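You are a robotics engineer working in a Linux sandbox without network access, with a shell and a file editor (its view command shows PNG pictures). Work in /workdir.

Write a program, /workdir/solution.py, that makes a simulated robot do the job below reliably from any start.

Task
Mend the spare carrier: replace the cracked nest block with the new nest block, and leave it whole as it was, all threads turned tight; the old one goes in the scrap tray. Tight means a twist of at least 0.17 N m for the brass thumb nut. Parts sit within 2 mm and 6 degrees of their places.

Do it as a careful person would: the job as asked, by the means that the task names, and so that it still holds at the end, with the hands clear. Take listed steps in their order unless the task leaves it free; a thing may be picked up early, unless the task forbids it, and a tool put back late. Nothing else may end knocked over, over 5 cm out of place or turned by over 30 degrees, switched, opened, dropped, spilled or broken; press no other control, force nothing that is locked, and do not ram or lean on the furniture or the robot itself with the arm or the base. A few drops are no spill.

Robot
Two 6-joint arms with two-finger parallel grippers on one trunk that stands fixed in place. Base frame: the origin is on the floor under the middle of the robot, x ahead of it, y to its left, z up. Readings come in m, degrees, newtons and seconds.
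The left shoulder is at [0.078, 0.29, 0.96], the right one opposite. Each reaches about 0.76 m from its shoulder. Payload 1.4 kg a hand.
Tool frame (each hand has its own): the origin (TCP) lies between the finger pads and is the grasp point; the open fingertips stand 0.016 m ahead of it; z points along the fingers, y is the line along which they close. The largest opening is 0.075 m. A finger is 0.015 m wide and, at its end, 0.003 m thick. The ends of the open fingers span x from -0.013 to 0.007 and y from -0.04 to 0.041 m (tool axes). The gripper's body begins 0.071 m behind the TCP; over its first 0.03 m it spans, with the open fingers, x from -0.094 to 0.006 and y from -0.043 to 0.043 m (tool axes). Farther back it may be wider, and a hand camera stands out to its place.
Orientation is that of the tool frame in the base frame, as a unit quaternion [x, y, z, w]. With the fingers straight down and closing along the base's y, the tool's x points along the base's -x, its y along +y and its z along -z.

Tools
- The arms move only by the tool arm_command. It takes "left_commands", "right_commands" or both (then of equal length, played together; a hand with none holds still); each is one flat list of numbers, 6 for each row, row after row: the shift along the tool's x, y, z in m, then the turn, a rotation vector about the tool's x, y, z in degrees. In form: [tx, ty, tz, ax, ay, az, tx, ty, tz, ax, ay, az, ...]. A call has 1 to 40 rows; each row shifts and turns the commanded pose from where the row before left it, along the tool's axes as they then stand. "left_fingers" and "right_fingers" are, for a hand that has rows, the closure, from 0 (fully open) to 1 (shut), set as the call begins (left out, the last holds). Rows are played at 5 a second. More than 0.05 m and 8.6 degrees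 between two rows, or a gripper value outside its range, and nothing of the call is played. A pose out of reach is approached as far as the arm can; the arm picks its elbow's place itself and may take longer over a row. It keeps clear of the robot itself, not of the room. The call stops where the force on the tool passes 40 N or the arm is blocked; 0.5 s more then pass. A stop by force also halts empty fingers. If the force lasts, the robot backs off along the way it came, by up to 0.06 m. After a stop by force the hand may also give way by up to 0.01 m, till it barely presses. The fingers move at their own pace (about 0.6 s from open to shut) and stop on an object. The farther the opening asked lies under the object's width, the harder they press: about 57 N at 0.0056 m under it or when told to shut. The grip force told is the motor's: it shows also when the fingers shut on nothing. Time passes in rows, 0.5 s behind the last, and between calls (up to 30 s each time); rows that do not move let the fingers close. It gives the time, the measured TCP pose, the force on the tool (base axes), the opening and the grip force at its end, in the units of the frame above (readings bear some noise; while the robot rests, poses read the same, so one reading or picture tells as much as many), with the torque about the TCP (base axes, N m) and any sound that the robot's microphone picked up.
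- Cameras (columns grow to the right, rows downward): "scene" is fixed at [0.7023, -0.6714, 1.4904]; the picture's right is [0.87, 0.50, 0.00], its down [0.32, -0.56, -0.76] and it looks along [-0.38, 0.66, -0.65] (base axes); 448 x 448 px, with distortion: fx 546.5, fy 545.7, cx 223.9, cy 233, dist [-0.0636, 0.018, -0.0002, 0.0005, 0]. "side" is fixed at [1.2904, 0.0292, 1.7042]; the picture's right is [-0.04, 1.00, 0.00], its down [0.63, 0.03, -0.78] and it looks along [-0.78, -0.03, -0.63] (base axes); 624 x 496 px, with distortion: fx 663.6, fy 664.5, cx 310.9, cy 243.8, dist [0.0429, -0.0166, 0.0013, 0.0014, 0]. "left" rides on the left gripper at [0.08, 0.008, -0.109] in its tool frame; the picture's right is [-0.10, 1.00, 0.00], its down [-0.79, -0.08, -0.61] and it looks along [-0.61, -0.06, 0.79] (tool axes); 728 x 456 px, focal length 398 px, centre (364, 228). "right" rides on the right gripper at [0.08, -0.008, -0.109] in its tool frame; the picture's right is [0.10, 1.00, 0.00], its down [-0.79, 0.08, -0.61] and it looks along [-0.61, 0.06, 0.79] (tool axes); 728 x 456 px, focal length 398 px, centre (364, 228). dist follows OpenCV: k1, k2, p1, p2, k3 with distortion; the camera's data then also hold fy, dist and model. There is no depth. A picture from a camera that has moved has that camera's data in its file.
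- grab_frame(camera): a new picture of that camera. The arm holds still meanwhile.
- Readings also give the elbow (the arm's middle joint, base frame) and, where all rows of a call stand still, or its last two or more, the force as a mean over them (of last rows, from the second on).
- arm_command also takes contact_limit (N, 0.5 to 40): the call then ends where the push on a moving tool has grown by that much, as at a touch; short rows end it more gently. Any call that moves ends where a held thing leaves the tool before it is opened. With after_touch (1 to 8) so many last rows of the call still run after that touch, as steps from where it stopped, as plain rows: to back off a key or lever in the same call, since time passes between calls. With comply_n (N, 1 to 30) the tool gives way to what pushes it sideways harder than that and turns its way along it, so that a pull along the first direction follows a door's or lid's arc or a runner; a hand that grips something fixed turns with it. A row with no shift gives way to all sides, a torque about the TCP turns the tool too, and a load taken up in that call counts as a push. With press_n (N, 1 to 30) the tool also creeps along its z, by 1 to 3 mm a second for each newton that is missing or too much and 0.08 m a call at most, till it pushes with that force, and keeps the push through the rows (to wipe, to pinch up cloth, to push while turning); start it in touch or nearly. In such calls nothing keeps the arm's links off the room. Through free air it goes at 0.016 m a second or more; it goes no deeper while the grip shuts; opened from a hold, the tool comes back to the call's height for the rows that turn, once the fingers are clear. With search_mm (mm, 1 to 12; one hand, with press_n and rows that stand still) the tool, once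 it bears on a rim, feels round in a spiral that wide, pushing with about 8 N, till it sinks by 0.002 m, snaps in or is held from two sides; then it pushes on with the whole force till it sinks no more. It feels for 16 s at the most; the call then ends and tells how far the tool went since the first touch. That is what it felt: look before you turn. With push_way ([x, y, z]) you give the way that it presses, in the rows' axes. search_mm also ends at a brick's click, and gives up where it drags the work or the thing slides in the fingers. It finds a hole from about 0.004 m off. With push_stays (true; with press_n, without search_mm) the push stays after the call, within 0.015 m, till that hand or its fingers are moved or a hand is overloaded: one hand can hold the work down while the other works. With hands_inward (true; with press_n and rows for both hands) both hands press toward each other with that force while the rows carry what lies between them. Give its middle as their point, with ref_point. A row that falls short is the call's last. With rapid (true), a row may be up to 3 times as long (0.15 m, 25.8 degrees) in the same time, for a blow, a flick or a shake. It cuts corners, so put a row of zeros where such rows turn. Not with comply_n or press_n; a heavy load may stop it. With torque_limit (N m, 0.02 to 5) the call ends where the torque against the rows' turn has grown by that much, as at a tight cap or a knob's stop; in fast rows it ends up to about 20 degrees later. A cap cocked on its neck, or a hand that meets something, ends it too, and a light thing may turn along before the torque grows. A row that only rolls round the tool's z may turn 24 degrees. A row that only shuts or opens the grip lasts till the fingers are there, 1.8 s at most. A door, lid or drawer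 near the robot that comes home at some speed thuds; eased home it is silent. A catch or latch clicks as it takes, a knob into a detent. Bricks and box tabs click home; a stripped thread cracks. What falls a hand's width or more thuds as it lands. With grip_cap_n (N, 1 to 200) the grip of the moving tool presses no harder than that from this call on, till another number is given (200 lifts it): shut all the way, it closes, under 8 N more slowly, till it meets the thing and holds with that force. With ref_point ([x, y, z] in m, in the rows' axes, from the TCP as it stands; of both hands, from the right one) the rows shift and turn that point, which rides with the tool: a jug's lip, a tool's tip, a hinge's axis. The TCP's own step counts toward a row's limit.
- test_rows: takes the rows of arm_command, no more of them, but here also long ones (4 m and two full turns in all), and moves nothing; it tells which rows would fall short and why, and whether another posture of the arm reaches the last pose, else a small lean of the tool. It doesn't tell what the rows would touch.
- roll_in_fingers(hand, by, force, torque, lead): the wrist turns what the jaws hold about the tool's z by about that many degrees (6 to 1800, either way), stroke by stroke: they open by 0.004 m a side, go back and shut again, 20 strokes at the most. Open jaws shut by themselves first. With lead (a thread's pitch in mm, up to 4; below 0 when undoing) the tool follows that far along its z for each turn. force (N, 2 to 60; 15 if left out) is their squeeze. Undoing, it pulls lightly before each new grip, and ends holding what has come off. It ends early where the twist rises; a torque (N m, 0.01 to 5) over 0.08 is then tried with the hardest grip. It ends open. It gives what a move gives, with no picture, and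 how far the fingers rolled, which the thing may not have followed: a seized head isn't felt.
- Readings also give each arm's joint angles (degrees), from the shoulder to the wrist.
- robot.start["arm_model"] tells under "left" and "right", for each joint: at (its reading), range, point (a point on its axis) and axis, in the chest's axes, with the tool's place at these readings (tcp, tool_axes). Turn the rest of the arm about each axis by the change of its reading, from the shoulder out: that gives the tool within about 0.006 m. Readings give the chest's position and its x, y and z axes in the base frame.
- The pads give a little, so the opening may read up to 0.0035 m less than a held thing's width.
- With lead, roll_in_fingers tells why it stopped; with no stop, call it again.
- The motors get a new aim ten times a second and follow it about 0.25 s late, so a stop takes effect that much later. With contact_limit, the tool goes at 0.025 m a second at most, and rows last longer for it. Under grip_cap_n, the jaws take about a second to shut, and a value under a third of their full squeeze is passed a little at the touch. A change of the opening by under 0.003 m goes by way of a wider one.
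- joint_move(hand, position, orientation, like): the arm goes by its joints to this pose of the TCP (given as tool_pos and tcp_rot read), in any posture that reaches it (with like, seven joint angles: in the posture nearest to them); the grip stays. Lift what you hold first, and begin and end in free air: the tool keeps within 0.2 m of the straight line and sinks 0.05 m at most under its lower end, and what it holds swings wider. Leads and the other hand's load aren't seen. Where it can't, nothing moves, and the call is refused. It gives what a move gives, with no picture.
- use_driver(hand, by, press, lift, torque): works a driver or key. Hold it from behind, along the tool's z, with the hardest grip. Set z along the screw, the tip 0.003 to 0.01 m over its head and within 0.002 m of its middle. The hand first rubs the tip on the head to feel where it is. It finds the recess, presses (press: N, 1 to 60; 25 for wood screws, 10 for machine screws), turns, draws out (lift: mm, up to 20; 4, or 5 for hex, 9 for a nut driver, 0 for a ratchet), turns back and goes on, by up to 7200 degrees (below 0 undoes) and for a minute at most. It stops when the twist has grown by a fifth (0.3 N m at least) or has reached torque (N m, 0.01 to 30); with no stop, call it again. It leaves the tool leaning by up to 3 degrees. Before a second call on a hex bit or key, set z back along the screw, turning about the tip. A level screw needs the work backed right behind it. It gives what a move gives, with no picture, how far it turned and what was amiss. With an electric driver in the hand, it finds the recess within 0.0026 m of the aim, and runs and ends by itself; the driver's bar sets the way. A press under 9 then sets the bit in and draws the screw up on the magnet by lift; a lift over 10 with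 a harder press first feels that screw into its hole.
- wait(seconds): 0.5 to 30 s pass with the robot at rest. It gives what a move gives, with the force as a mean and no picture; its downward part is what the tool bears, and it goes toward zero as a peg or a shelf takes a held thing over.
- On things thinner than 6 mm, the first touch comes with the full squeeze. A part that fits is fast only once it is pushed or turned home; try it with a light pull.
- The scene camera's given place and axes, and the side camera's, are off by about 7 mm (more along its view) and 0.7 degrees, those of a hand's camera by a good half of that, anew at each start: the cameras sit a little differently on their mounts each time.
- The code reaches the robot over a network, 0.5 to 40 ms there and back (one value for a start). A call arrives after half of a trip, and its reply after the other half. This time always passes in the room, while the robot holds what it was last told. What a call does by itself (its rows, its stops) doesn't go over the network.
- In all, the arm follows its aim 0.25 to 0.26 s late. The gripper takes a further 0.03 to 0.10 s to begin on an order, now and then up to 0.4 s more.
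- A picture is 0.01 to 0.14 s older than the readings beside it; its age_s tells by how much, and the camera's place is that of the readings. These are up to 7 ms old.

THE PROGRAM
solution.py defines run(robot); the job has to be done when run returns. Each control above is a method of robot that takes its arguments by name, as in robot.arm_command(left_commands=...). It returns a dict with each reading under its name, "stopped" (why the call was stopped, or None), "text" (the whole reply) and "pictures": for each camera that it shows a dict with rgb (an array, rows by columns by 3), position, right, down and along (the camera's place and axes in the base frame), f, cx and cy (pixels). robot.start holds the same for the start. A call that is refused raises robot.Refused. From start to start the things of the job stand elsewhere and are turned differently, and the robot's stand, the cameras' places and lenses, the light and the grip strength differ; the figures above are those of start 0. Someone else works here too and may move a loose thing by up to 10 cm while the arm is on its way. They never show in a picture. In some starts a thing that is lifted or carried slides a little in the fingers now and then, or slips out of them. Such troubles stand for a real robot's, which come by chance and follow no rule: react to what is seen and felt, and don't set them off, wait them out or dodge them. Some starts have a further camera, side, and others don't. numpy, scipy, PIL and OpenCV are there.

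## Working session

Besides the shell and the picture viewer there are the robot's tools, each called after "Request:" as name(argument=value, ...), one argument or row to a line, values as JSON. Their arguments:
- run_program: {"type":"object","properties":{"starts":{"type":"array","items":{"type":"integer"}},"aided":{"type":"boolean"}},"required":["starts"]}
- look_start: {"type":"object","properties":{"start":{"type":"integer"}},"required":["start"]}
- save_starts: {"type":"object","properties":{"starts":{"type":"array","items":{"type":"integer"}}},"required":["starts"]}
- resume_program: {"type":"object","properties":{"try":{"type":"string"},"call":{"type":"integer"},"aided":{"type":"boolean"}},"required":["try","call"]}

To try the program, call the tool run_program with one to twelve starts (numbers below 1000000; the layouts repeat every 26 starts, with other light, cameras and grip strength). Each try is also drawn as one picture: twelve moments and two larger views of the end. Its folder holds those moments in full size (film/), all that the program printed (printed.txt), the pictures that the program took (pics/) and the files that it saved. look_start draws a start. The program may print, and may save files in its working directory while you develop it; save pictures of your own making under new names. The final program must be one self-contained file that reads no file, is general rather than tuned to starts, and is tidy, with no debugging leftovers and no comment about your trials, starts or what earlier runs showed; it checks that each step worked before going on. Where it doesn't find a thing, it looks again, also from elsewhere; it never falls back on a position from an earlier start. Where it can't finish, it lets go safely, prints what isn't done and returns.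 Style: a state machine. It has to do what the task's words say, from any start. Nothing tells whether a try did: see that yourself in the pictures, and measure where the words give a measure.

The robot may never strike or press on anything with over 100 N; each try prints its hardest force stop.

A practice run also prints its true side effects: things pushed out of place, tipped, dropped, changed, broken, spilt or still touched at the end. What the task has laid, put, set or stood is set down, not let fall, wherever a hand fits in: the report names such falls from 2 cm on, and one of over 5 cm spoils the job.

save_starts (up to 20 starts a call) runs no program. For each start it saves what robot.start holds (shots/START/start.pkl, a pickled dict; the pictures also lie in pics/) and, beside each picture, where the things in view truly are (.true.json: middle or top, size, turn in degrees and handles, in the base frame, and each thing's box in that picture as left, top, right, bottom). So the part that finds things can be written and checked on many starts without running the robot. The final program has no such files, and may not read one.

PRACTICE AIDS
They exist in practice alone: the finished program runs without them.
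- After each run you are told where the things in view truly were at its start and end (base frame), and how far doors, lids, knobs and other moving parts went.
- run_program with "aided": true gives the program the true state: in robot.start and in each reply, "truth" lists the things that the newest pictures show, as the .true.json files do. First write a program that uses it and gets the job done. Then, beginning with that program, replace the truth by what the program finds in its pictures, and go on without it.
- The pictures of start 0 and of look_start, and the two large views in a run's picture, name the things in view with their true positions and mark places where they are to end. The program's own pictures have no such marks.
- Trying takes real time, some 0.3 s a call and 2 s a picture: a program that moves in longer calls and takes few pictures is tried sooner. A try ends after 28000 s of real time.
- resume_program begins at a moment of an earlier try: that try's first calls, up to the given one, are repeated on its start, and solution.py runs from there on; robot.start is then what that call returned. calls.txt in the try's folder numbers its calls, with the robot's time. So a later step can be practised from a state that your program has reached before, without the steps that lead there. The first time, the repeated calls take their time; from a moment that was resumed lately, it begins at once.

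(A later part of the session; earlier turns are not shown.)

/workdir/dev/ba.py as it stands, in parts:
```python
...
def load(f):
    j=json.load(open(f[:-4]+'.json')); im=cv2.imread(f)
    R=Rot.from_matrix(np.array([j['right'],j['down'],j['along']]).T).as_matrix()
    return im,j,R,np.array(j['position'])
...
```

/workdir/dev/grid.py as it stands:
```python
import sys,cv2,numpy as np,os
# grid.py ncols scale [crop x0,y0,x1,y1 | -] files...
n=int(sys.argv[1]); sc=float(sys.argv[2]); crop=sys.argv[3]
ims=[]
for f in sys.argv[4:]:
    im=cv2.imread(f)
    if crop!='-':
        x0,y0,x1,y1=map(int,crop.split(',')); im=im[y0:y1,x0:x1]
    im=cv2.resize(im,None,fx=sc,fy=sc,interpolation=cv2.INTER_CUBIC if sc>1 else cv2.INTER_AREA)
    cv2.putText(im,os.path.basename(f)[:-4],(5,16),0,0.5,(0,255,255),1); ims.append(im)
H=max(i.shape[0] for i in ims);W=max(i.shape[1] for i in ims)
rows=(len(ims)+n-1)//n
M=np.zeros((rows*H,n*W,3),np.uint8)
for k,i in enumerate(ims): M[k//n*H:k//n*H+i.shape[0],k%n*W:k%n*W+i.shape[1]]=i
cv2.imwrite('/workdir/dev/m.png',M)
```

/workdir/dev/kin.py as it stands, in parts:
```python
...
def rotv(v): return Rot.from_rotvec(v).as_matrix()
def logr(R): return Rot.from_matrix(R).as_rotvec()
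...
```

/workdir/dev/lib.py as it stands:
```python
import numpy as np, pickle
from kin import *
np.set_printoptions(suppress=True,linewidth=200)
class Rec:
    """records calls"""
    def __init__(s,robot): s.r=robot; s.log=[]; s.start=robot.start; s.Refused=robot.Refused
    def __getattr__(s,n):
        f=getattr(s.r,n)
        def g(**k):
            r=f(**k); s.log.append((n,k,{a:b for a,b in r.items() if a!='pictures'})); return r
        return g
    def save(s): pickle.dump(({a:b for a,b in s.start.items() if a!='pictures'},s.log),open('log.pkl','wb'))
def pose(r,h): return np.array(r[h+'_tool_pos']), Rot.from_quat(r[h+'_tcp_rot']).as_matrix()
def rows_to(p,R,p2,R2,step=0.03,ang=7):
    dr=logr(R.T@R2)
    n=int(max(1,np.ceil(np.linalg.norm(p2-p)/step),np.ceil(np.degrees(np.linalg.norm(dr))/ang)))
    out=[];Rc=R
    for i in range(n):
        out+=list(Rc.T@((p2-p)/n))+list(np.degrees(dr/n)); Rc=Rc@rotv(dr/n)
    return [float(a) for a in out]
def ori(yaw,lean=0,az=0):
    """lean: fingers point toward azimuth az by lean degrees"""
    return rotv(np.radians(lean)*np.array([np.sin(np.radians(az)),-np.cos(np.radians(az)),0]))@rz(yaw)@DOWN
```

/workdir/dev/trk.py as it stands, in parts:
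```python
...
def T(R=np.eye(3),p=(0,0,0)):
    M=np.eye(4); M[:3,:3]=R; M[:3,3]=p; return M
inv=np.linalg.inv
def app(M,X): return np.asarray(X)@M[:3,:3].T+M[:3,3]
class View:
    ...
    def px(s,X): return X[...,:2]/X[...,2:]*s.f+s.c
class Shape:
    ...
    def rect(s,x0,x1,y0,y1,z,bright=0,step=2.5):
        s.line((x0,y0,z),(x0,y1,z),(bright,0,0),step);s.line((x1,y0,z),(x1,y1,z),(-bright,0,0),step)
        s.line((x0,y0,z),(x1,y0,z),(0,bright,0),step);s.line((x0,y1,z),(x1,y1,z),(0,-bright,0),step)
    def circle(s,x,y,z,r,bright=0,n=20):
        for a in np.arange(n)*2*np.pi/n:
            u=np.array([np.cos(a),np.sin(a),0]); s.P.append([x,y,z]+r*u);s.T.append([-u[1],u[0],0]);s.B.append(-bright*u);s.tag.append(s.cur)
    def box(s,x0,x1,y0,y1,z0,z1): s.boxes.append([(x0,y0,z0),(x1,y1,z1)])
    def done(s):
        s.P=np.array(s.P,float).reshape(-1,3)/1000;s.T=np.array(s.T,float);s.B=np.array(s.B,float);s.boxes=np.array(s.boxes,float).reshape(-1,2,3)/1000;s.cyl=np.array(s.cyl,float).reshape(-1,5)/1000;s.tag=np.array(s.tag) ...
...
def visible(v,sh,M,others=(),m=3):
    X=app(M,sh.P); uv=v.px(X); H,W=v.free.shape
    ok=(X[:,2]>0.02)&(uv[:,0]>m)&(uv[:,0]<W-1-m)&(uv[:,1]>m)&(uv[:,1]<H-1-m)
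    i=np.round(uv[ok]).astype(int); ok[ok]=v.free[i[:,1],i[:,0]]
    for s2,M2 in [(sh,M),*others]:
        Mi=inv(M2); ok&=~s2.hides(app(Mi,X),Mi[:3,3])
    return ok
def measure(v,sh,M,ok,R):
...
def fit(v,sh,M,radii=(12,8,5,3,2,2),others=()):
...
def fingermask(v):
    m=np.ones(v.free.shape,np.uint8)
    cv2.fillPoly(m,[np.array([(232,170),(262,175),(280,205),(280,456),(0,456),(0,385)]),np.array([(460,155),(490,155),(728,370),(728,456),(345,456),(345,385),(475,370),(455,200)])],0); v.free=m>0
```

View /workdir/dev/m.png

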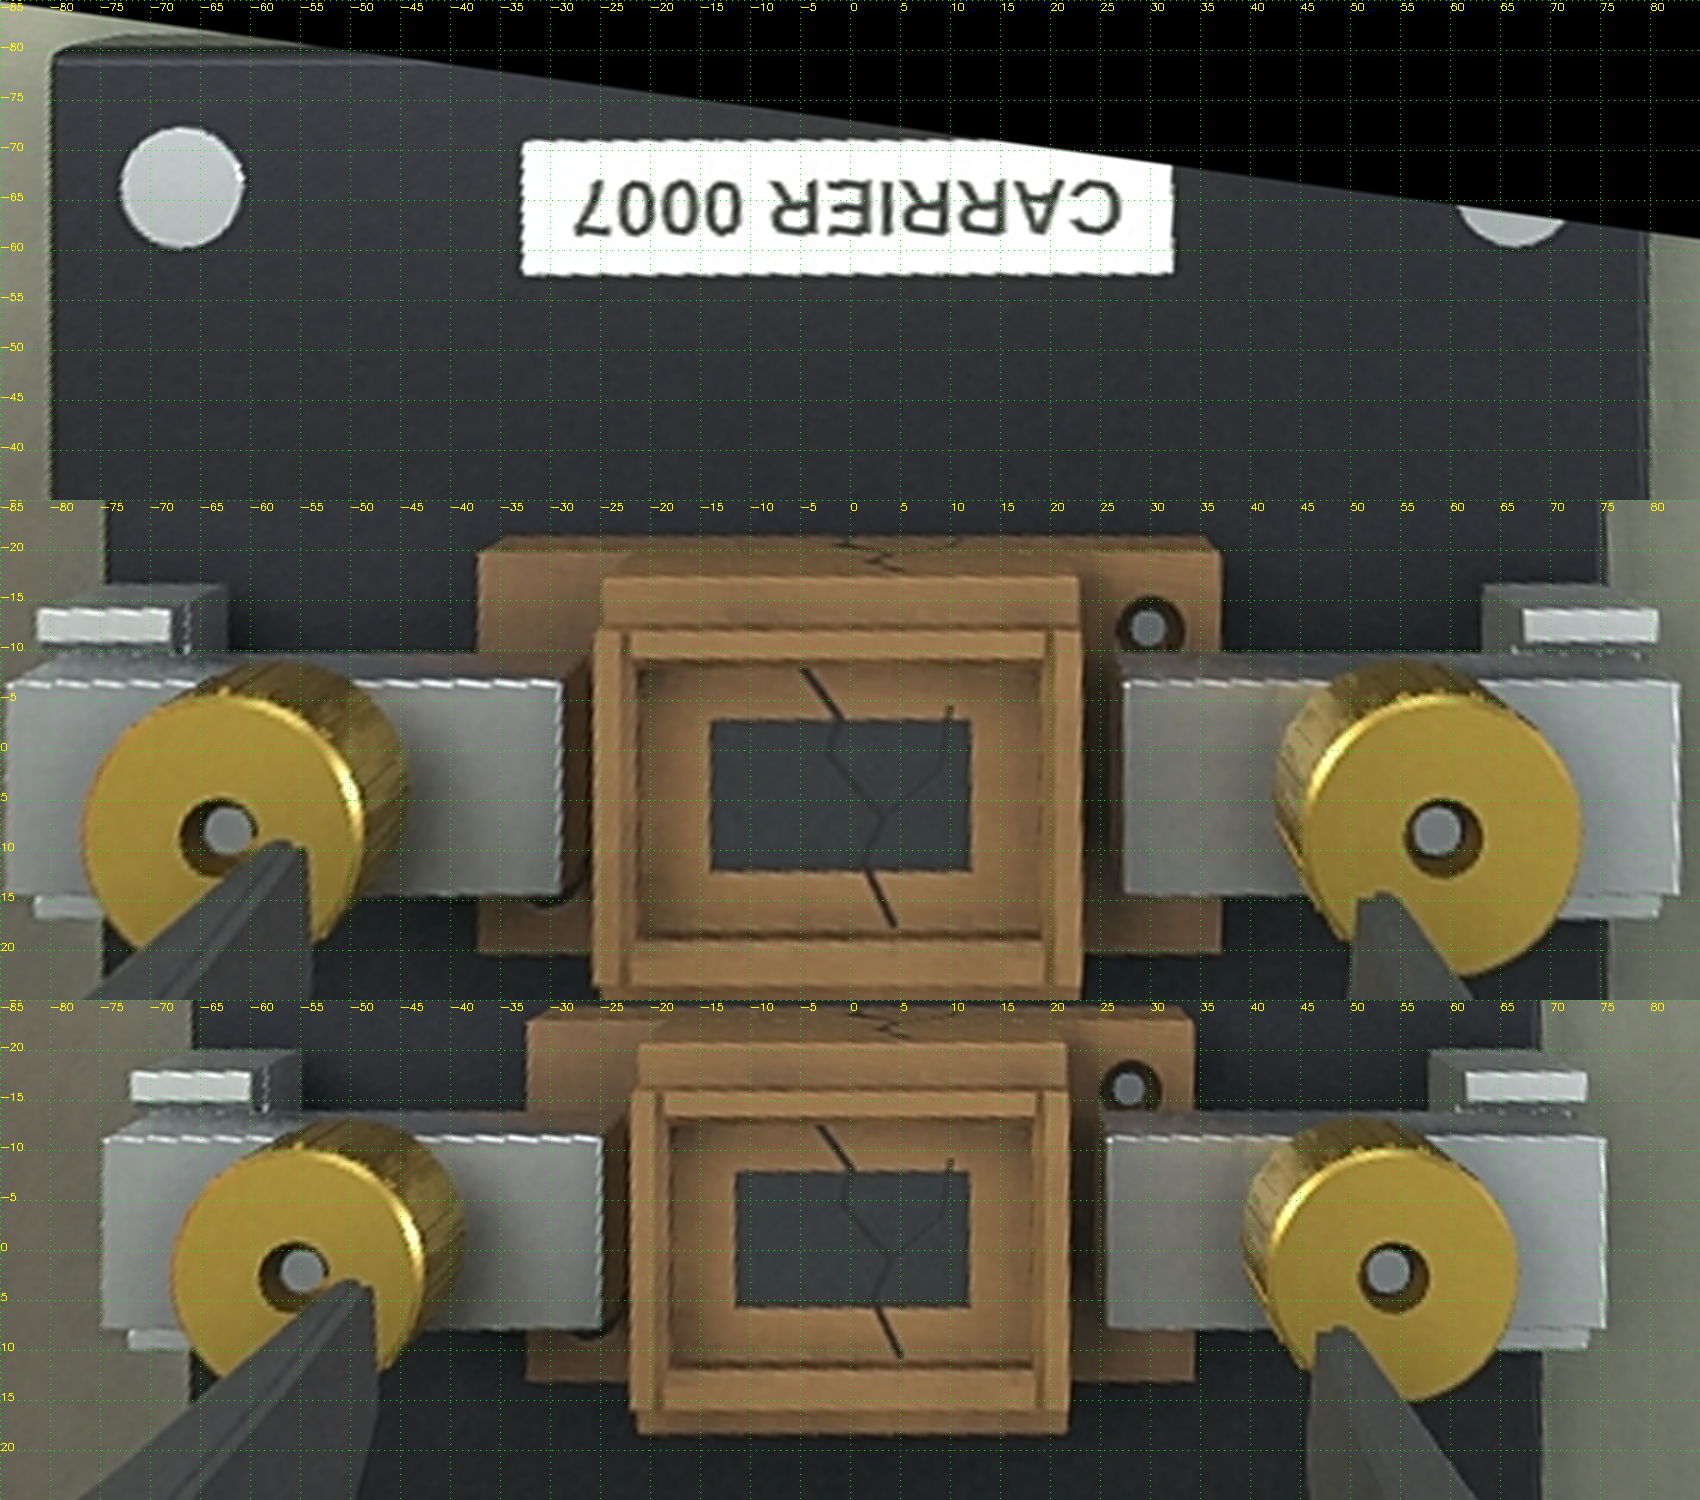

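```bash
cd /workdir; cat > dev/geo2.py <<'E'
from trk import *
class FS(Shape):
    def line(s,a,b,bright=(0,0,0),step=2.5,trim=0.8):
        a=np.array(a,float);b=np.array(b,float);L=np.linalg.norm(b-a);t=(b-a)/L
        for u in np.linspace(trim,L-trim,8): s.P.append(a+t*u);s.T.append(t);s.B.append(bright);s.tag.append(s.cur)
G=dict(pl=80,pz=-0.5,d=66,dr=6,dz=0.3,lx0=-71,lx1=-57.5,ly=32.5,nz=36,nr=12,nh=3.5,sr=2.2,sz=34,sx=10,sy0=26,sy1=78,stz=22,lg0=11,lg1=14.5,lgy0=66,lgy1=78,lgz=15,
       fx=20,fy=37,fz=10,by=22,bz=23,rx=16,ry=22,rz=28,ix=13.5,iy=19,px=7,py=12,pz2=23.2,hx=12,hy=30,hr=3.3,pr=1.6,pinz=8)
def carrier(g):
    globals().update({'_'+k:v for k,v in g.items()})
    s=FS(); s.cur='plate'; s.rect(-_pl,_pl,-_pl,_pl,_pz,-1,4); s.box(-79,79,-79,79,-16,-1)
    s.cur='dot'
    for a in (-1,1):
        for b in (-1,1): s.circle(_d*a,_d*b,_dz,_dr,1)
    s.cur='label'; s.rect(_lx0,_lx1,-_ly,_ly,0.1,1)
    for b in (-1,1):
        s.cur='nut'; s.circle(0,52*b,_nz,_nr,0,30); s.cyl.append((0,52*b,22,35.3,12)); s.cur='nuth'; s.circle(0,52*b,36,_nh,-1,12)
        s.cur='stud'; s.circle(0,52*b,_sz,_sr,1,10)
        s.cur='strap'; s.rect(-_sx,_sx,*sorted((b*_sy0,b*_sy1)),_stz); s.box(-10,10,52*b-26,52*b+26,10,21.5)
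        s.cur='lug'
        for a in (-1,1): s.rect(*sorted((a*_lg0,a*_lg1)),*sorted((b*_lgy0,b*_lgy1)),_lgz)
        s.box(-14,14,72*b-6,72*b+6,0,10)
        s.cur='hole'; s.circle(-b*_hx,b*_hy,_fz,_hr,-1,12); s.cur='pin'; s.circle(-b*_hx,b*_hy,_pinz,_pr,1,10)
    s.cur='flange'; s.rect(-_fx,_fx,-_fy,_fy,_fz); s.box(-20,20,-37,37,0,9.5); s.box(-20,20,-22,22,9,22); 
    s.cur='foot'; s.rect(-_fx,_fx,-_fy,_fy,0,1)
    s.cur='body'; s.rect(-_fx,_fx,-_by,_by,_bz)
    s.cur='rim'; s.rect(-_rx,_rx,-_ry,_ry,_rz); s.rect(-_ix,_ix,-_iy,_iy,_rz)
    for b in (-1,1): s.box(*sorted((b*13.5,b*16)),-22,22,22,27.5); s.box(-16,16,*sorted((b*19,b*22)),22,27.5)
    s.cur='pad'; s.rect(-_px,_px,-_py,_py,_pz2,-1)
    return s.done()
P=pickle.load(open('dev/poses6.pkl','rb')); V={f:View(f) for f in P}
for v in V.values(): fingermask(v)
keys=list(G)
for R in (4,3,3,2,2,2):
    sh=carrier(G); dP=np.stack([(carrier({**G,k:G[k]+0.01}).P-sh.P)/0.01 for k in keys],-1)
    n_=len(keys); H=np.eye(n_)*0.5; bb=np.zeros(n_); allr=[];tags=[]
    for f,v in V.items():
        P[f]=M=fit(v,sh,P[f],(R,))[0]
        ok=visible(v,sh,M); tgt,n,w,r=measure(v,sh,M,ok,R); X=app(M,sh.P[ok])
        g=v.f/X[:,2:]*np.c_[n,-(n*X[:,:2]).sum(1)/X[:,2]]; A=np.c_[np.cross(X,g),g]; B=np.einsum('ni,nik->nk',g@M[:3,:3],dP[ok])
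        ww=w/(1+(r/(R/2.5))**2)**2; AA=A.T@(A*ww[:,None]); AB=A.T@(B*ww[:,None])
        H+=B.T@(B*ww[:,None])-AB.T@np.linalg.solve(AA,AB); bb+=B.T@(ww*r)-AB.T@np.linalg.solve(AA,A.T@(ww*r)); allr+=list(np.where(w>.25,r,9));tags+=list(sh.tag[ok])
    d=np.linalg.solve(H,bb)
    for k,x in zip(keys,d): G[k]+=x
print({k:round(float(x),2) for k,x in G.items()})
allr=np.array(allr);tags=np.array(tags)
print({str(t):round(float((np.abs(allr[tags==t])<0.6).mean()),2) for t in set(tags)})
pickle.dump(P,open('dev/poses6b.pkl','wb'))
E
python3 dev/geo2.py
```

```text
{'pl': 79.68, 'pz': -1.19, 'd': 66.05, 'dr': 6.01, 'dz': -0.07, 'lx0': -70.64, 'lx1': -57.41, 'ly': 32.15, 'nz': 35.29, 'nr': 12.03, 'nh': 3.3, 'sr': 2.2, 'sz': 34.0, 'sx': 9.99, 'sy0': 26.16, 'sy1': 77.93, 'stz': 21.62, 'lg0': 11.9, 'lg1': 15.05, 'lgy0': 65.99, 'lgy1': 79.05, 'lgz': 13.9, 'fx': 19.99, 'fy': 37.06, 'fz': 9.87, 'by': 22.02, 'bz': 23.6, 'rx': 15.82, 'ry': 21.84, 'rz': 27.96, 'ix': 13.45, 'iy': 19.46, 'px': 6.99, 'py': 12.0, 'pz2': 24.03, 'hx': 12.16, 'hy': 30.02, 'hr': 3.38, 'pr': 1.6, 'pinz': 8.0}
{'dot': 1.0, 'nuth': 0.99, 'nut': 0.84, 'flange': 0.86, 'rim': 0.87, 'hole': 0.86, 'pad': 1.0, 'plate': 0.95, 'body': 0.89, 'strap': 0.94, 'lug': 0.99, 'foot': 0.97, 'label': 1.0}
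```

```bash
cd /workdir; cat > dev/err1.py <<'E'
from trk import *
from scipy.optimize import least_squares
P=pickle.load(open('dev/poses6b.pkl','rb')); st,log=pickle.load(open('runs/006_start1/log.pkl','rb')); cmds=pickle.load(open('runs/006_start1/cmds.pkl','rb'))
k=Kin(st,'left'); C=T(p=(0.368,0.06,0.822)); D=[]
for (i,cp,cR),f in zip(cmds,sorted(P)):
    r=log[i][2]; p,R=pose(r,'left'); v=View(f); q=k.ik(p,R,np.radians(np.array(r['left_joint angles'])[J])); qc=k.ik(cp,cR,q)
    Jm=k.fk(q)[2]; tau=Jm.T@np.r_[r['left_contact_force'],r['left_moment']]
    D.append((q,T(R,p),v.pose,C@inv(P[f]),qc,tau))
    print(np.degrees(q-np.radians(np.array(r['left_joint angles'])[J])).round(2),'dq',np.degrees(qc-q).round(2),'tau',tau.round(2))
X0=inv(D[0][1])@D[0][2]; print(X0.round(4)); print((inv(D[9][1])@D[9][2]).round(4))
dq=np.array([d[4]-d[0] for d in D]);tau=np.array([d[5] for d in D])
for j in range(6):
    a=np.polyfit(dq[:,j],tau[:,j],1); print(j,a.round(2),np.std(tau[:,j]-np.polyval(a,dq[:,j])).round(3))
def res(x,mode):
    out=[]
    for q,Tt,Vp,Tr,qc,tau in D:
        qq=q+x[:6]
        if mode>0: qq=qq+x[12:18]*np.sign(qc-q)
        p,R,_=k.fk(qq); M=T(R,p)@X0@T(rotv(x[6:9]),x[9:12])
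        out+=list((M[:3,3]+M[:3,2]*.135-Tr[:3,3]-Tr[:3,2]*.135)*1e3)+list(np.degrees(logr(M[:3,:3]@Tr[:3,:3].T))*3)
    return np.r_[out,x*10]
for mode in (0,1):
    s=least_squares(res,np.zeros(18),args=(mode,)); print(np.degrees(s.x[:9]).round(2),(s.x[9:12]*1e3).round(1),np.degrees(s.x[12:]).round(2)); e=s.fun[:-18].reshape(-1,6); print(e.std(0).round(2))
print(e.round(1))
E
python3 dev/err1.py
```

```text
[-0.03 -0.06  0.13 -0.1  -0.02  0.01] dq [ 0.41  0.44 -0.39  0.58 -0.29  0.87] tau [ 0.29  1.41  2.89  2.15  0.16 -0.27]
[ 0.   -0.02  0.01  0.03  0.02 -0.06] dq [ 0.29 -1.81  1.29 -0.98 -0.32  0.74] tau [-0.45 -0.79 -2.43 -1.82  0.12  0.14]
[-0.01 -0.02  0.16 -0.14 -0.08 -0.17] dq [-0.01  0.86 -1.18  0.03 -0.22 -0.35] tau [ 0.58  0.96  2.62  2.02 -0.09 -0.14]
[-0.03 -0.05  0.14 -0.19  0.02 -0.05] dq [-0.05  1.   -0.94  0.75 -0.72 -0.4 ] tau [ 0.59  0.89  2.16  1.78  0.06 -0.13]
[-0.    0.01  0.12 -0.1   0.11 -0.07] dq [ 0.07 -1.07  0.16 -0.64  0.55  0.47] tau [-0.17 -0.44 -2.   -1.58  0.05  0.12]
[ 0.05  0.01  0.06 -0.08  0.03 -0.11] dq [-0.23  1.62 -1.55  1.16 -0.63 -0.68] tau [ 0.14  0.81  1.97  1.45 -0.    0.03]
[-0.01  0.09  0.02  0.01  0.08  0.01] dq [ 0.12  0.31  0.33 -0.05 -0.58 -0.9 ] tau [-0.12 -1.24 -1.51 -0.68  0.13 -0.02]
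[-0.02 -0.01 -0.01 -0.02 -0.01  0.01] dq [ 0.2  -1.55  0.33 -0.03 -0.39 -0.94] tau [-0.07 -0.68 -2.49 -2.04  0.17 -0.24]
[-0.03 -0.14  0.31 -0.23 -0.01 -0.08] dq [ 0.2  -1.25 -0.91  1.03 -0.39 -0.45] tau [-0.51  0.83  0.48 -0.1   0.11  0.  ]
[-0.03 -0.02  0.03 -0.12 -0.07 -0.01] dq [ 0.41  0.23 -0.13  0.52  0.72  0.78] tau [-0.76  1.24  2.22  1.48 -0.15  0.2 ]
[ 0.01 -0.04  0.09 -0.13 -0.02 -0.05] dq [-0.13 -1.22  0.88 -0.87 -0.93 -0.36] tau [-0.11 -0.56 -2.24 -1.68  0.07 -0.17]
[ 0.06 -0.06  0.12 -0.1   0.    0.01] dq [ 0.03  0.62 -0.05  0.38  1.    0.67] tau [-0.11  1.61  3.2   2.44 -0.15  0.22]
[ 0.02 -0.02  0.1  -0.13  0.01  0.06] dq [-0.14 -1.81  0.98 -0.6   0.39 -0.78] tau [-0.03 -0.21 -2.21 -1.9   0.03 -0.21]
[ 0.03 -0.01  0.08 -0.12  0.02 -0.  ] dq [ 0.17  0.65 -0.85  0.66  0.48 -0.6 ] tau [-0.11  0.68  1.45  0.94 -0.15  0.23]
[ 0.03 -0.01 -0.01  0.1   0.02 -0.01] dq [ 0.33 -1.29  0.59 -0.68  0.49 -0.63] tau [-0.12 -0.68 -2.31 -1.73  0.15 -0.27]
[ 0.04  0.16 -0.11  0.11  0.05  0.05] dq [-0.22  1.14 -0.55  0.05  0.35  0.86] tau [ 0.26  0.93  2.68  2.1  -0.19  0.1 ]
[ 0.01 -0.    0.04  0.06 -0.07  0.02] dq [-0.21 -1.47  0.55 -0.36  0.36  0.97] tau [-0.06 -0.37 -2.2  -1.89 -0.11  0.28]
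[-0.02  0.12 -0.07  0.11 -0.05 -0.06] dq [-0.23 -1.74  1.05 -0.75  0.25  1.21] tau [-0.01 -0.7  -2.25 -1.67 -0.18  0.23]
[ 0.05 -0.01  0.01  0.03  0.08  0.01] dq [-0.17 -1.26  0.31 -0.27  0.21  0.77] tau [-0.16 -0.35 -1.93 -1.54 -0.06  0.25]
[ 0.01 -0.    0.01 -0.02  0.05 -0.01] dq [ 0.01 -1.66  0.84 -0.55  0.14 -0.67] tau [-0.18 -0.53 -2.22 -1.67 -0.09  0.34]
[-0.04 -0.07  0.19 -0.13  0.01  0.  ] dq [ 0.34  1.15 -1.06  0.53  0.19 -0.81] tau [-0.06  1.05  2.66  1.79  0.09 -0.17]
[ 0.    0.13 -0.02  0.08 -0.05  0.02] dq [ 0.07  1.26 -0.94  0.71  0.35  0.75] tau [ 0.41  1.32  3.1   2.48 -0.04 -0.35]
[-0.03 -0.1   0.22 -0.2   0.02  0.02] dq [ 0.01 -1.28  1.1   0.38  0.28 -0.45] tau [-0.03 -0.43 -1.64 -1.51 -0.13  0.22]
[[-0.0983 -0.787  -0.609   0.0797]
 [ 0.9952 -0.0773 -0.0606  0.0086]
 [ 0.0006 -0.612   0.7908 -0.1098]
 [ 0.      0.      0.      1.    ]]
[[-0.0997 -0.7874 -0.6084  0.0805]
 [ 0.995  -0.0795 -0.0601  0.0083]
 [-0.0011 -0.6113  0.7914 -0.1095]
 [ 0.      0.      0.      1.    ]]
0 [-32.41  -0.  ] 0.287
1 [31.54  0.4 ] 0.562
2 [-130.68   -0.02] 1.256
3 [118.67  -0.14] 1.169
4 [-7.73  0.  ] 0.096
5 [5.52 0.02] 0.197
[ 0.71  0.53 -0.09 -0.5   1.82 -0.5  -0.32 -0.51  0.19] [4.8 1.2 9.4] [0. 0. 0. 0. 0. 0.]
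[0.71 0.78 0.56 0.37 0.44 0.45]
[ 0.73  0.55 -0.09 -0.51  1.87 -0.5  -0.32 -0.54  0.18] [4.7 1.3 9.4] [-0.11 -0.05  0.01 -0.04 -0.09 -0.07]
[0.49 0.46 0.46 0.29 0.33 0.31]
[[ 0.4 -0.3 -0.5 -0.2  0.1 -0.2]
 [-0.5 -0.1  0.1  0.2 -0.  -0.2]
 [ 0.  -0.2 -0.4 -0.4 -0.2 -0.1]
 [-1.   0.8 -0.5  0.7  0.7 -0.3]
 [-0.6 -0.6  0.1 -0.4 -0.7 -0.1]
 [ 0.   0.  -0.   0.  -0.2  0. ]
 [-0.4 -0.3  0.2  0.1 -0.1  0.1]
 [-0.2 -0.1  0.5 -0.   0.  -0.1]
 [ 0.6  0.2  0.3 -0.2 -0.3 -0.3]
 [-1.   0.   0.8  0.1  0.1 -0.5]
 [ 0.2  0.5  0.  -0.5  0.8  0.1]
 [ 0.3  0.1  0.6 -0.6 -0.2  0.4]
 [-0.1 -0.5  0.1  0.1 -0.1 -0.4]
 [ 0.  -0.4  0.7 -0.2 -0.2 -0.2]
 [ 0.  -0.3  0.8  0.1 -0.1 -0.2]
 [ 0.1  0.3  0.   0.2  0.3  0.1]
 [-0.1  0.2 -0.3 -0.2  0.4  0.2]
 [ 0.2  0.1 -0.3 -0.1  0.3 -0.2]
 [ 0.  -0.3 -0.3  0.   0.1 -0.2]
 [ 1.   1.3 -0.6  0.2  0.2  0.8]
 [ 0.  -0.4 -0.6  0.1  0.1 -0.1]
 [-0.6 -0.3 -0.1 -0.5  0.3  0.2]
 [ 0.8  1.  -0.6 -0.3  0.   0.7]]
```

```bash
cd /workdir; cat > dev/t.py <<'E'
from trk import *
ims=[]
for h in ('left','right'):
  row=[]
  for s in (2,5,9):
    im=pickle.load(open(f'shots/{s}/start.pkl','rb'))['pictures'][h]['rgb'][...,::-1]
    im=(255*(im/255.)**0.6).astype(np.uint8)
    row.append(cv2.resize(np.hstack([im[150:330,170:290],im[150:330,440:560]]),None,fx=2.6,fy=2.6,interpolation=cv2.INTER_CUBIC))
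  ims.append(np.hstack(row))
row=[]
for n in (84,87,90):
    im=cv2.imread('runs/006_start1/pics/%03d_left.png'%n); im=(255*(im/255.)**0.6).astype(np.uint8)
    row.append(cv2.resize(im[150:330,240:480],None,fx=2.6,fy=2.6,interpolation=cv2.INTER_CUBIC))
ims.append(np.hstack(row))
cv2.imwrite('dev/m.png',np.vstack(ims))
st,log=pickle.load(open('runs/006_start1/log.pkl','rb')); print([l[2]['left_opening'] for l in log if l[0]=='arm_command'][-5:])
E
python3 dev/t.py
cat > solution.py <<'E'
import sys; sys.path.append('/workdir/dev')
from lib import *
def run(robot):
    robot=Rec(robot); r=robot.start
    C={h:pose(r,h) for h in ('left','right')}
    def go(h,p,R,f=None):
        nonlocal r
        rows=rows_to(*C[h],np.array(p),R)+[0]*6
        t=robot.test_rows(**{h+'_commands':rows})
        if 'short by' in t['text']: print('skip',t['text']); return False
        r=robot.arm_command(**{h+'_commands':rows},**({} if f is None else {h+'_fingers':f})); C[h]=(np.array(p),R)
        print(h,pose(r,h)[0],r[h+'_opening']); return True
    go('right',(0.36,-0.2,0.95),ori(0)); go('right',(0.36,-0.2,0.95),ori(90,25,90))
    go('left',(0.36,0.05,0.93),ori(0)); robot.grab_frame(camera='right')
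    for y in (-0.13,-0.08):
        go('right',(0.36,y,0.93),ori(90,40,90)); robot.grab_frame(camera='right')
    go('left',(0.36,0.03,0.93),ori(0),0.68); robot.grab_frame(camera='right')
    go('left',(0.36,0.03,0.93),ori(-45),0.68); robot.grab_frame(camera='right')
    go('left',(0.36,0.03,0.93),ori(-90),0.68); robot.grab_frame(camera='right')
    robot.save()
E
```

```text
[0.0751, 0.0531, 0.0299, 0.0151, 0.0]
```

View /workdir/dev/m.png

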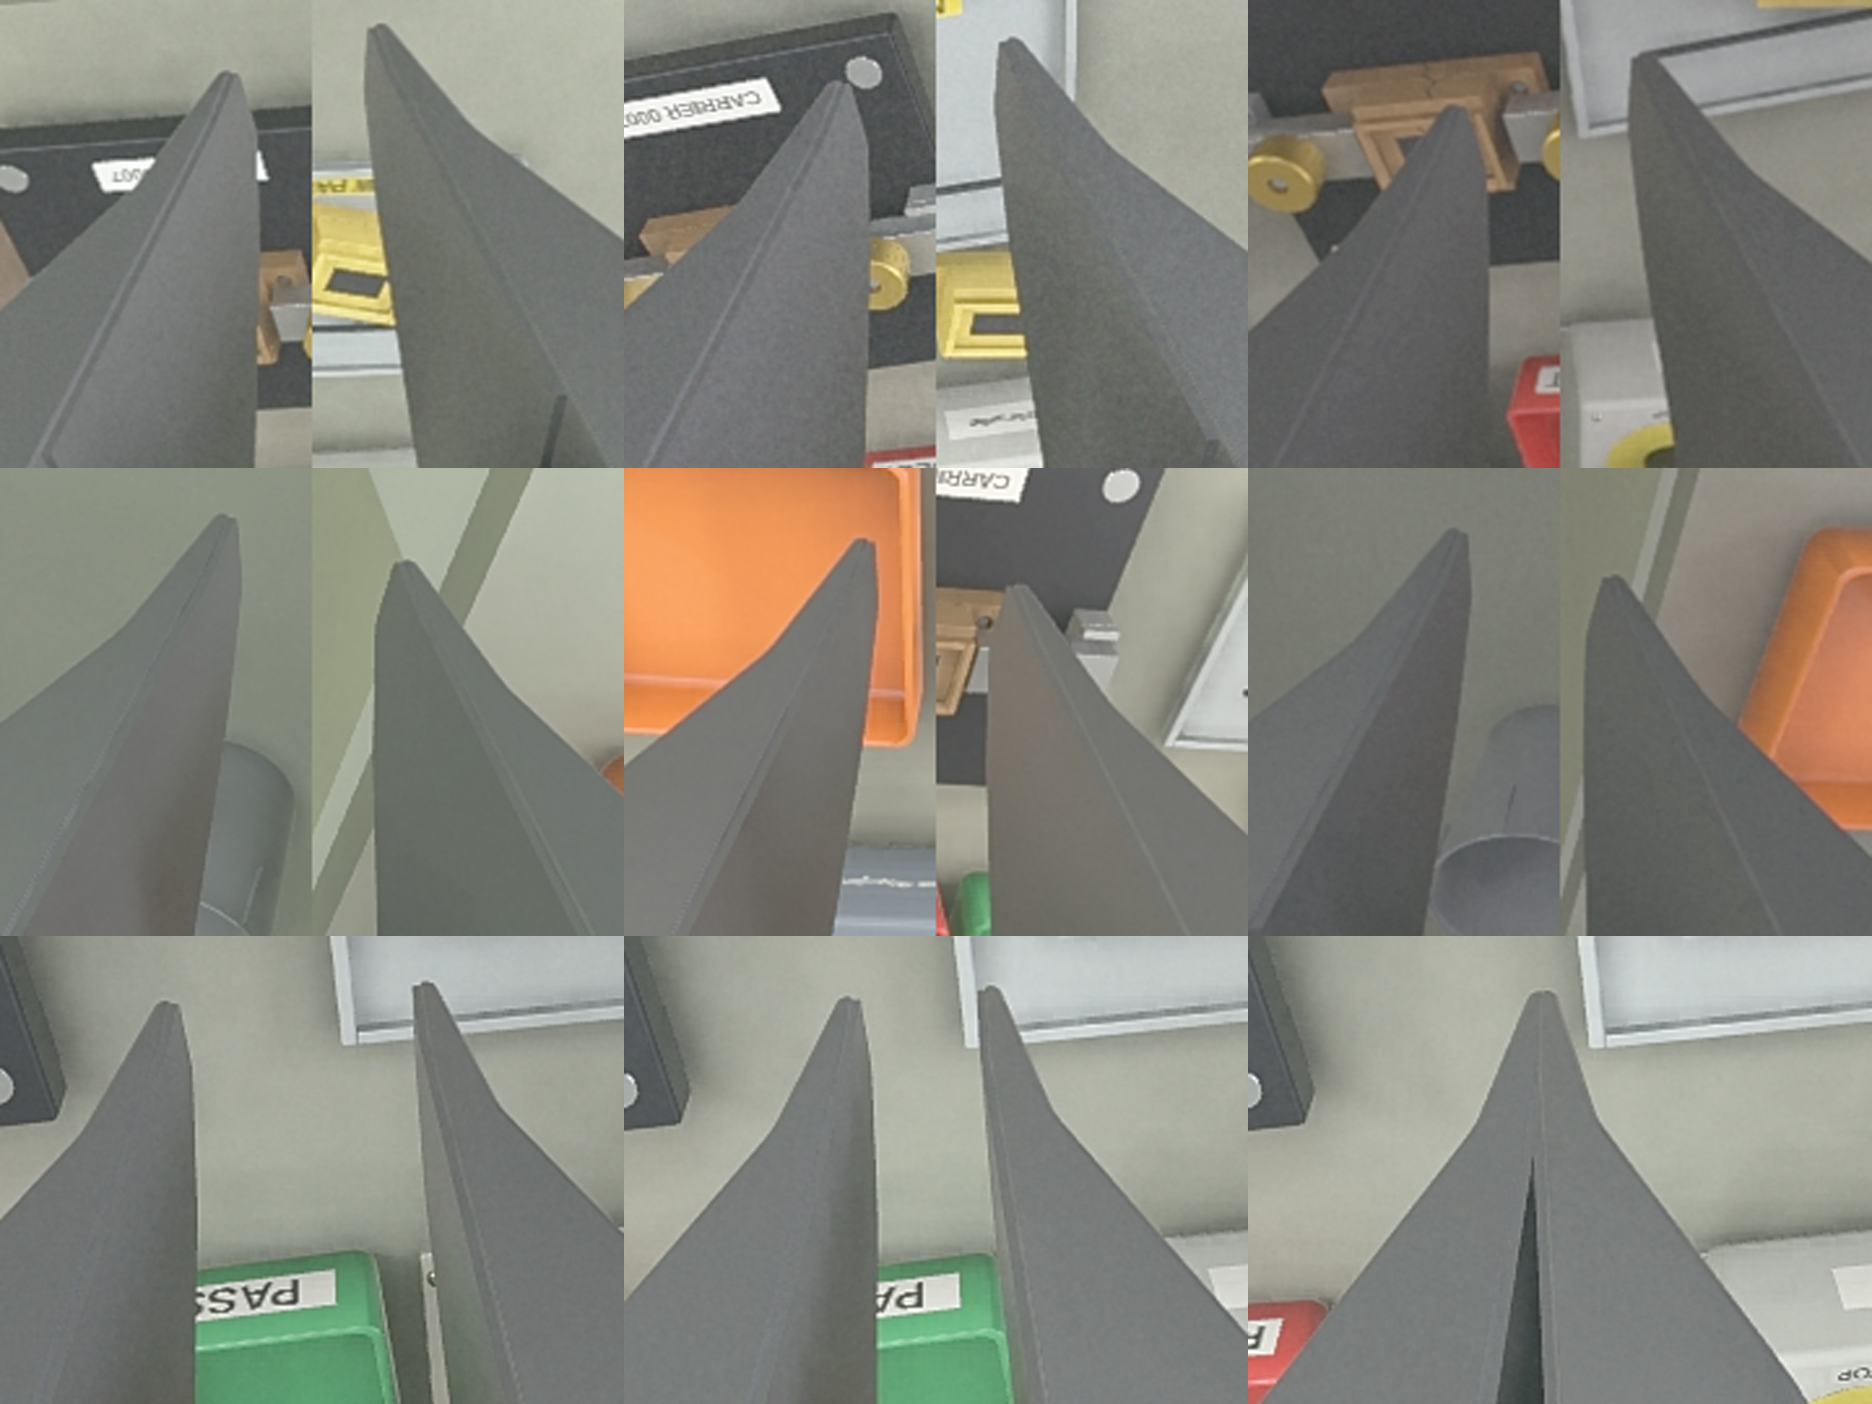

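Request:
run_program(
  starts=[4],
)

```text
start 4: the program ran to its end; ended at 15 s after 21 calls; force stops 0; side effects: none; picture: runs/007_start4/film.png
truly, at the start (base frame, m): new nest block middle [0.4, 0.224, 0.819], turned -106.0 degrees; strap clamp middle [0.418, 0.062, 0.838], turned -90.0 degrees; strap clamp middle [0.418, -0.042, 0.838], turned -90.0 degrees; brass thumb nut middle [0.418, 0.062, 0.851], turned -90.0 degrees; brass thumb nut middle [0.418, -0.042, 0.851], turned -90.0 degrees; cracked nest block middle [0.418, 0.01, 0.836], turned -90.0 degrees; scrap tray top [0.418, -0.2, 0.804], turned -90.0 degrees; scrap tray middle [0.418, -0.2, 0.816], turned -90.0 degrees; spare carrier middle [0.418, 0.01, 0.828], turned -90.0 degrees; spare part tray middle [0.396, 0.225, 0.804], turned -106.0 degrees; timer dial middle [0.594, -0.08, 0.859], turned to -60.0 degrees (shut -60.0, open 60.0); store button middle [0.592, 0.478, 0.843], slid to -0.0 (shut 0.0, open 0.003); test button middle [0.592, 0.445, 0.843], slid to -0.0 (shut 0.0, open 0.003); start button middle [0.592, -0.175, 0.853], slid to -0.0 (shut 0.0, open 0.003); trim dial middle [0.6, 0.532, 0.849], turned to 0.0 degrees (shut -90.0, open 90.0); return button middle [0.594, 0.348, 0.855], slid to -0.0 (shut 0.0, open 0.003)
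truly, at the end (base frame, m): new nest block middle [0.4, 0.224, 0.819], turned -106.0 degrees; strap clamp middle [0.418, 0.062, 0.838], turned -90.0 degrees; strap clamp middle [0.418, -0.042, 0.838], turned -90.0 degrees; brass thumb nut middle [0.418, 0.062, 0.851], turned -90.0 degrees; brass thumb nut middle [0.418, -0.042, 0.851], turned -90.0 degrees; cracked nest block middle [0.418, 0.01, 0.836], turned -90.0 degrees; scrap tray top [0.418, -0.2, 0.804], turned -90.0 degrees; spare carrier middle [0.418, 0.01, 0.828], turned -90.0 degrees; scrap tray middle [0.418, -0.2, 0.816], turned -90.0 degrees; spare part tray middle [0.396, 0.225, 0.804], turned -106.0 degrees; timer dial middle [0.594, -0.08, 0.859], turned to -60.0 degrees (shut -60.0, open 60.0); start button middle [0.592, -0.175, 0.853], slid to -0.0 (shut 0.0, open 0.003); red reject box middle [0.634, 0.025, 0.817], turned -93.0 degrees; green pass box middle [0.63, 0.125, 0.817], turned -88.0 degrees; emergency stop button middle [0.61, 0.228, 0.881], slid to 0.0 (shut 0.0, open 0.007); curing box middle [0.665, -0.125, 0.828], turned -90.0 degrees
truly, parts that move: timer dial turns from -60 (shut) to 60 (open) degrees: -60 at the start, -60 to -60 on the way, -60 at the end; store button slides from 0 (shut) to 3 (open) mm: -0 at the start, -0 to -0 on the way, -0 at the end; test button slides from 0 (shut) to 3 (open) mm: -0 at the start, -0 to -0 on the way, -0 at the end; start button slides from 0 (shut) to 3 (open) mm: -0 at the start, -0 to -0 on the way, -0 at the end; trim dial turns from -90 (shut) to 90 (open) degrees: 0 at the start, 0 to 0 on the way, 0 at the end; return button slides from 0 (shut) to 3 (open) mm: -0 at the start, -0 to -0 on the way, -0 at the end; curing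 box lid turns from 0 (shut) to 105 (open) degrees: -0 at the start, -0 to -0 on the way, -0 at the end; emergency stop button slides from 0 (shut) to 7 (open) mm: 0 at the start, 0 to 0 on the way, 0 at the end
right [ 0.3569 -0.2052  0.9517] 0.0751
right [ 0.3642 -0.2     0.9479] 0.0751
left [0.358 0.05  0.933] 0.0751
right [ 0.3599 -0.134   0.9287] 0.0751
right [ 0.3541 -0.0839  0.9267] 0.0751
left [0.3576 0.0295 0.9341] 0.0238
left [0.3592 0.0315 0.9339] 0.0238
skip left hand would fall short: row 2, 3, 4, 5, 6, 7 (row 2: the arm would meet the other arm; short by 0.0 m and 4.0 degrees; no clear posture reaches the last pose from here; it does with the tool turned by [0.0, -15.0, 0.0] degrees about the base axes)
```

```bash
cd /workdir/runs/007_start4/pics; python3 /workdir/dev/grid.py 2 1.3 - $(ls *right.png | sed -n '3,6p')
```

```text
(no output)
```

View /workdir/dev/m.png

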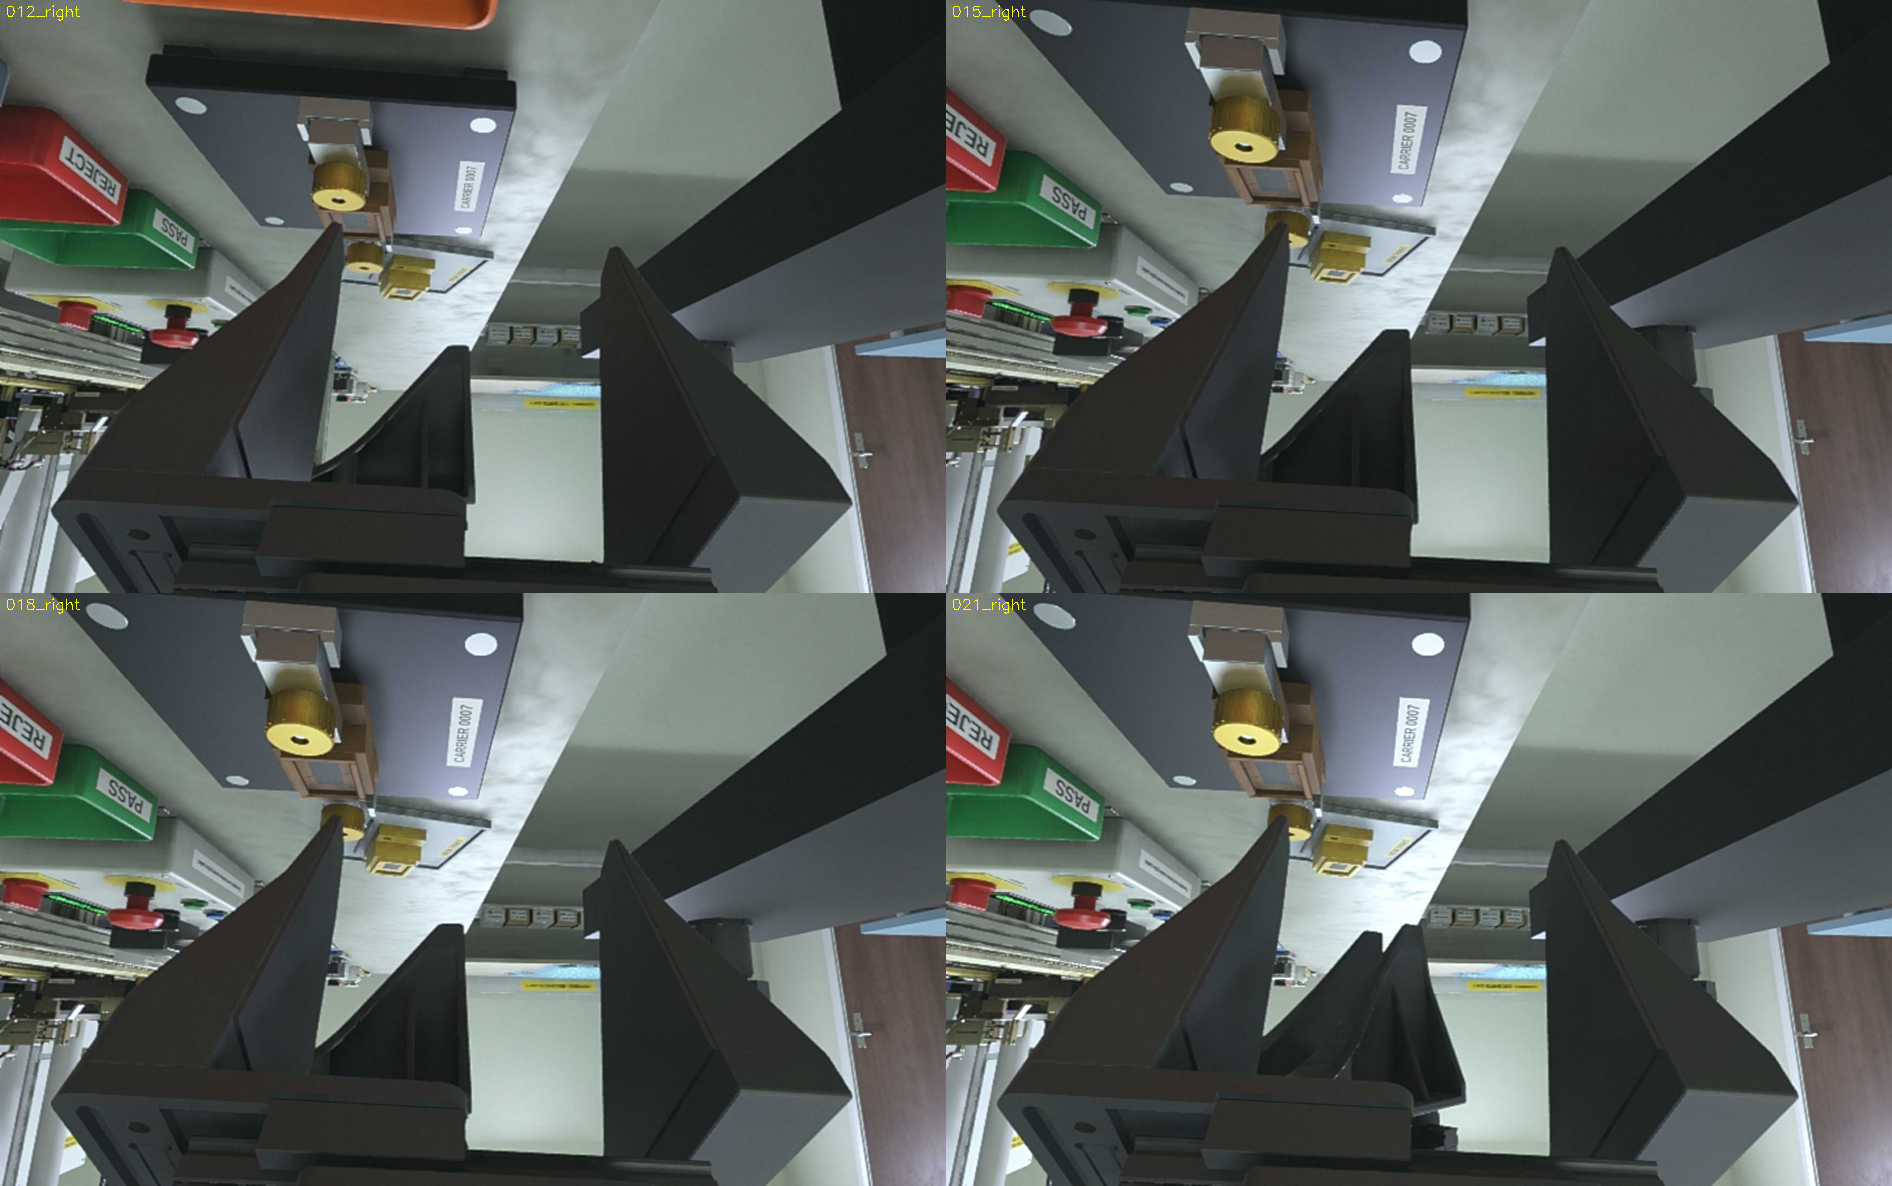

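```bash
cd /workdir; cat > dev/fing.py <<'E'
from trk import *
from scipy.optimize import least_squares
class SV(View):
    def __init__(s,p):
        s.bgr=p['rgb'][...,::-1].copy(); s.pose=T(Rot.from_matrix(np.array([p['right'],p['down'],p['along']]).T).as_matrix(),p['position'])
        s.f=p['f']; s.c=np.array([p['cx'],p['cy']])
        s.lab=cv2.GaussianBlur(cv2.cvtColor(s.bgr.astype(np.float32)/255,cv2.COLOR_BGR2Lab),(0,0),0.7); s.free=np.ones(s.lab.shape[:2],bool)
if __name__=='__main__':
    X={}
    for h in ('left','right'):
        L=[]
        for s in range(40):
            d=pickle.load(open(f'shots/{s}/start.pkl','rb')); v=SV(d['pictures'][h]); p,R=pose(d,h); L.append(inv(T(R,p))@v.pose)
        L=np.array(L); print(h,L.mean(0).round(4),L.std(0).max(), set(round(pickle.load(open(f'shots/{s}/start.pkl','rb'))['pictures'][h]['f'],1) for s in range(40))); X[h]=T(Rot.from_matrix(L[:,:3,:3]).mean().as_matrix(),L[:,:3,3].mean(0))
        print(np.degrees(logr(X[h][:3,:3])))
    pickle.dump(X,open('dev/X.pkl','wb'))
    v=SV(pickle.load(open('shots/2/start.pkl','rb'))['pictures']['left'])
    for a,b in [((261.5,179.2),(462.3,160.8)),((218,236),(502.7,200)),((268,198),(460.4,182.7)),((266,328),(479,328)),((170,266),(559,241))]:
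        s=least_squares(lambda x:np.r_[v.px(app(inv(X['left']),x[:3]*[1,-1,1]+[0,x[3],0]))-a,v.px(app(inv(X['left']),x[:3]+[0,x[3],0]))-b],[0,.04,0,0]); print((s.x*1e3).round(1))
E
python3 dev/fing.py
```

```text
left [[-0.0974 -0.7869 -0.6093  0.08  ]
 [ 0.9952 -0.0768 -0.0599  0.0079]
 [ 0.0003 -0.6123  0.7906 -0.1096]
 [ 0.      0.      0.      1.    ]] 0.0013779730564417762 {398.4}
[-28.4384925  -31.38846205  91.75377276]
right [[ 0.0978 -0.7869 -0.6093  0.0801]
 [ 0.9952  0.0775  0.0596 -0.0077]
 [ 0.0003 -0.6122  0.7907 -0.1092]
 [ 0.      0.      0.      1.    ]] 0.001288338763575949 {398.4}
[-30.5631151  -27.72927439  81.07528486]
[12.8 34.5 10.   0. ]
[ 11.9  41.7 -16.3  -0.8]
[-154.8  106.5  262.8  -16.5]
[ 62.6   5.7 -95.9   6.6]
[  75.1    3.6 -104.     7.3]
```

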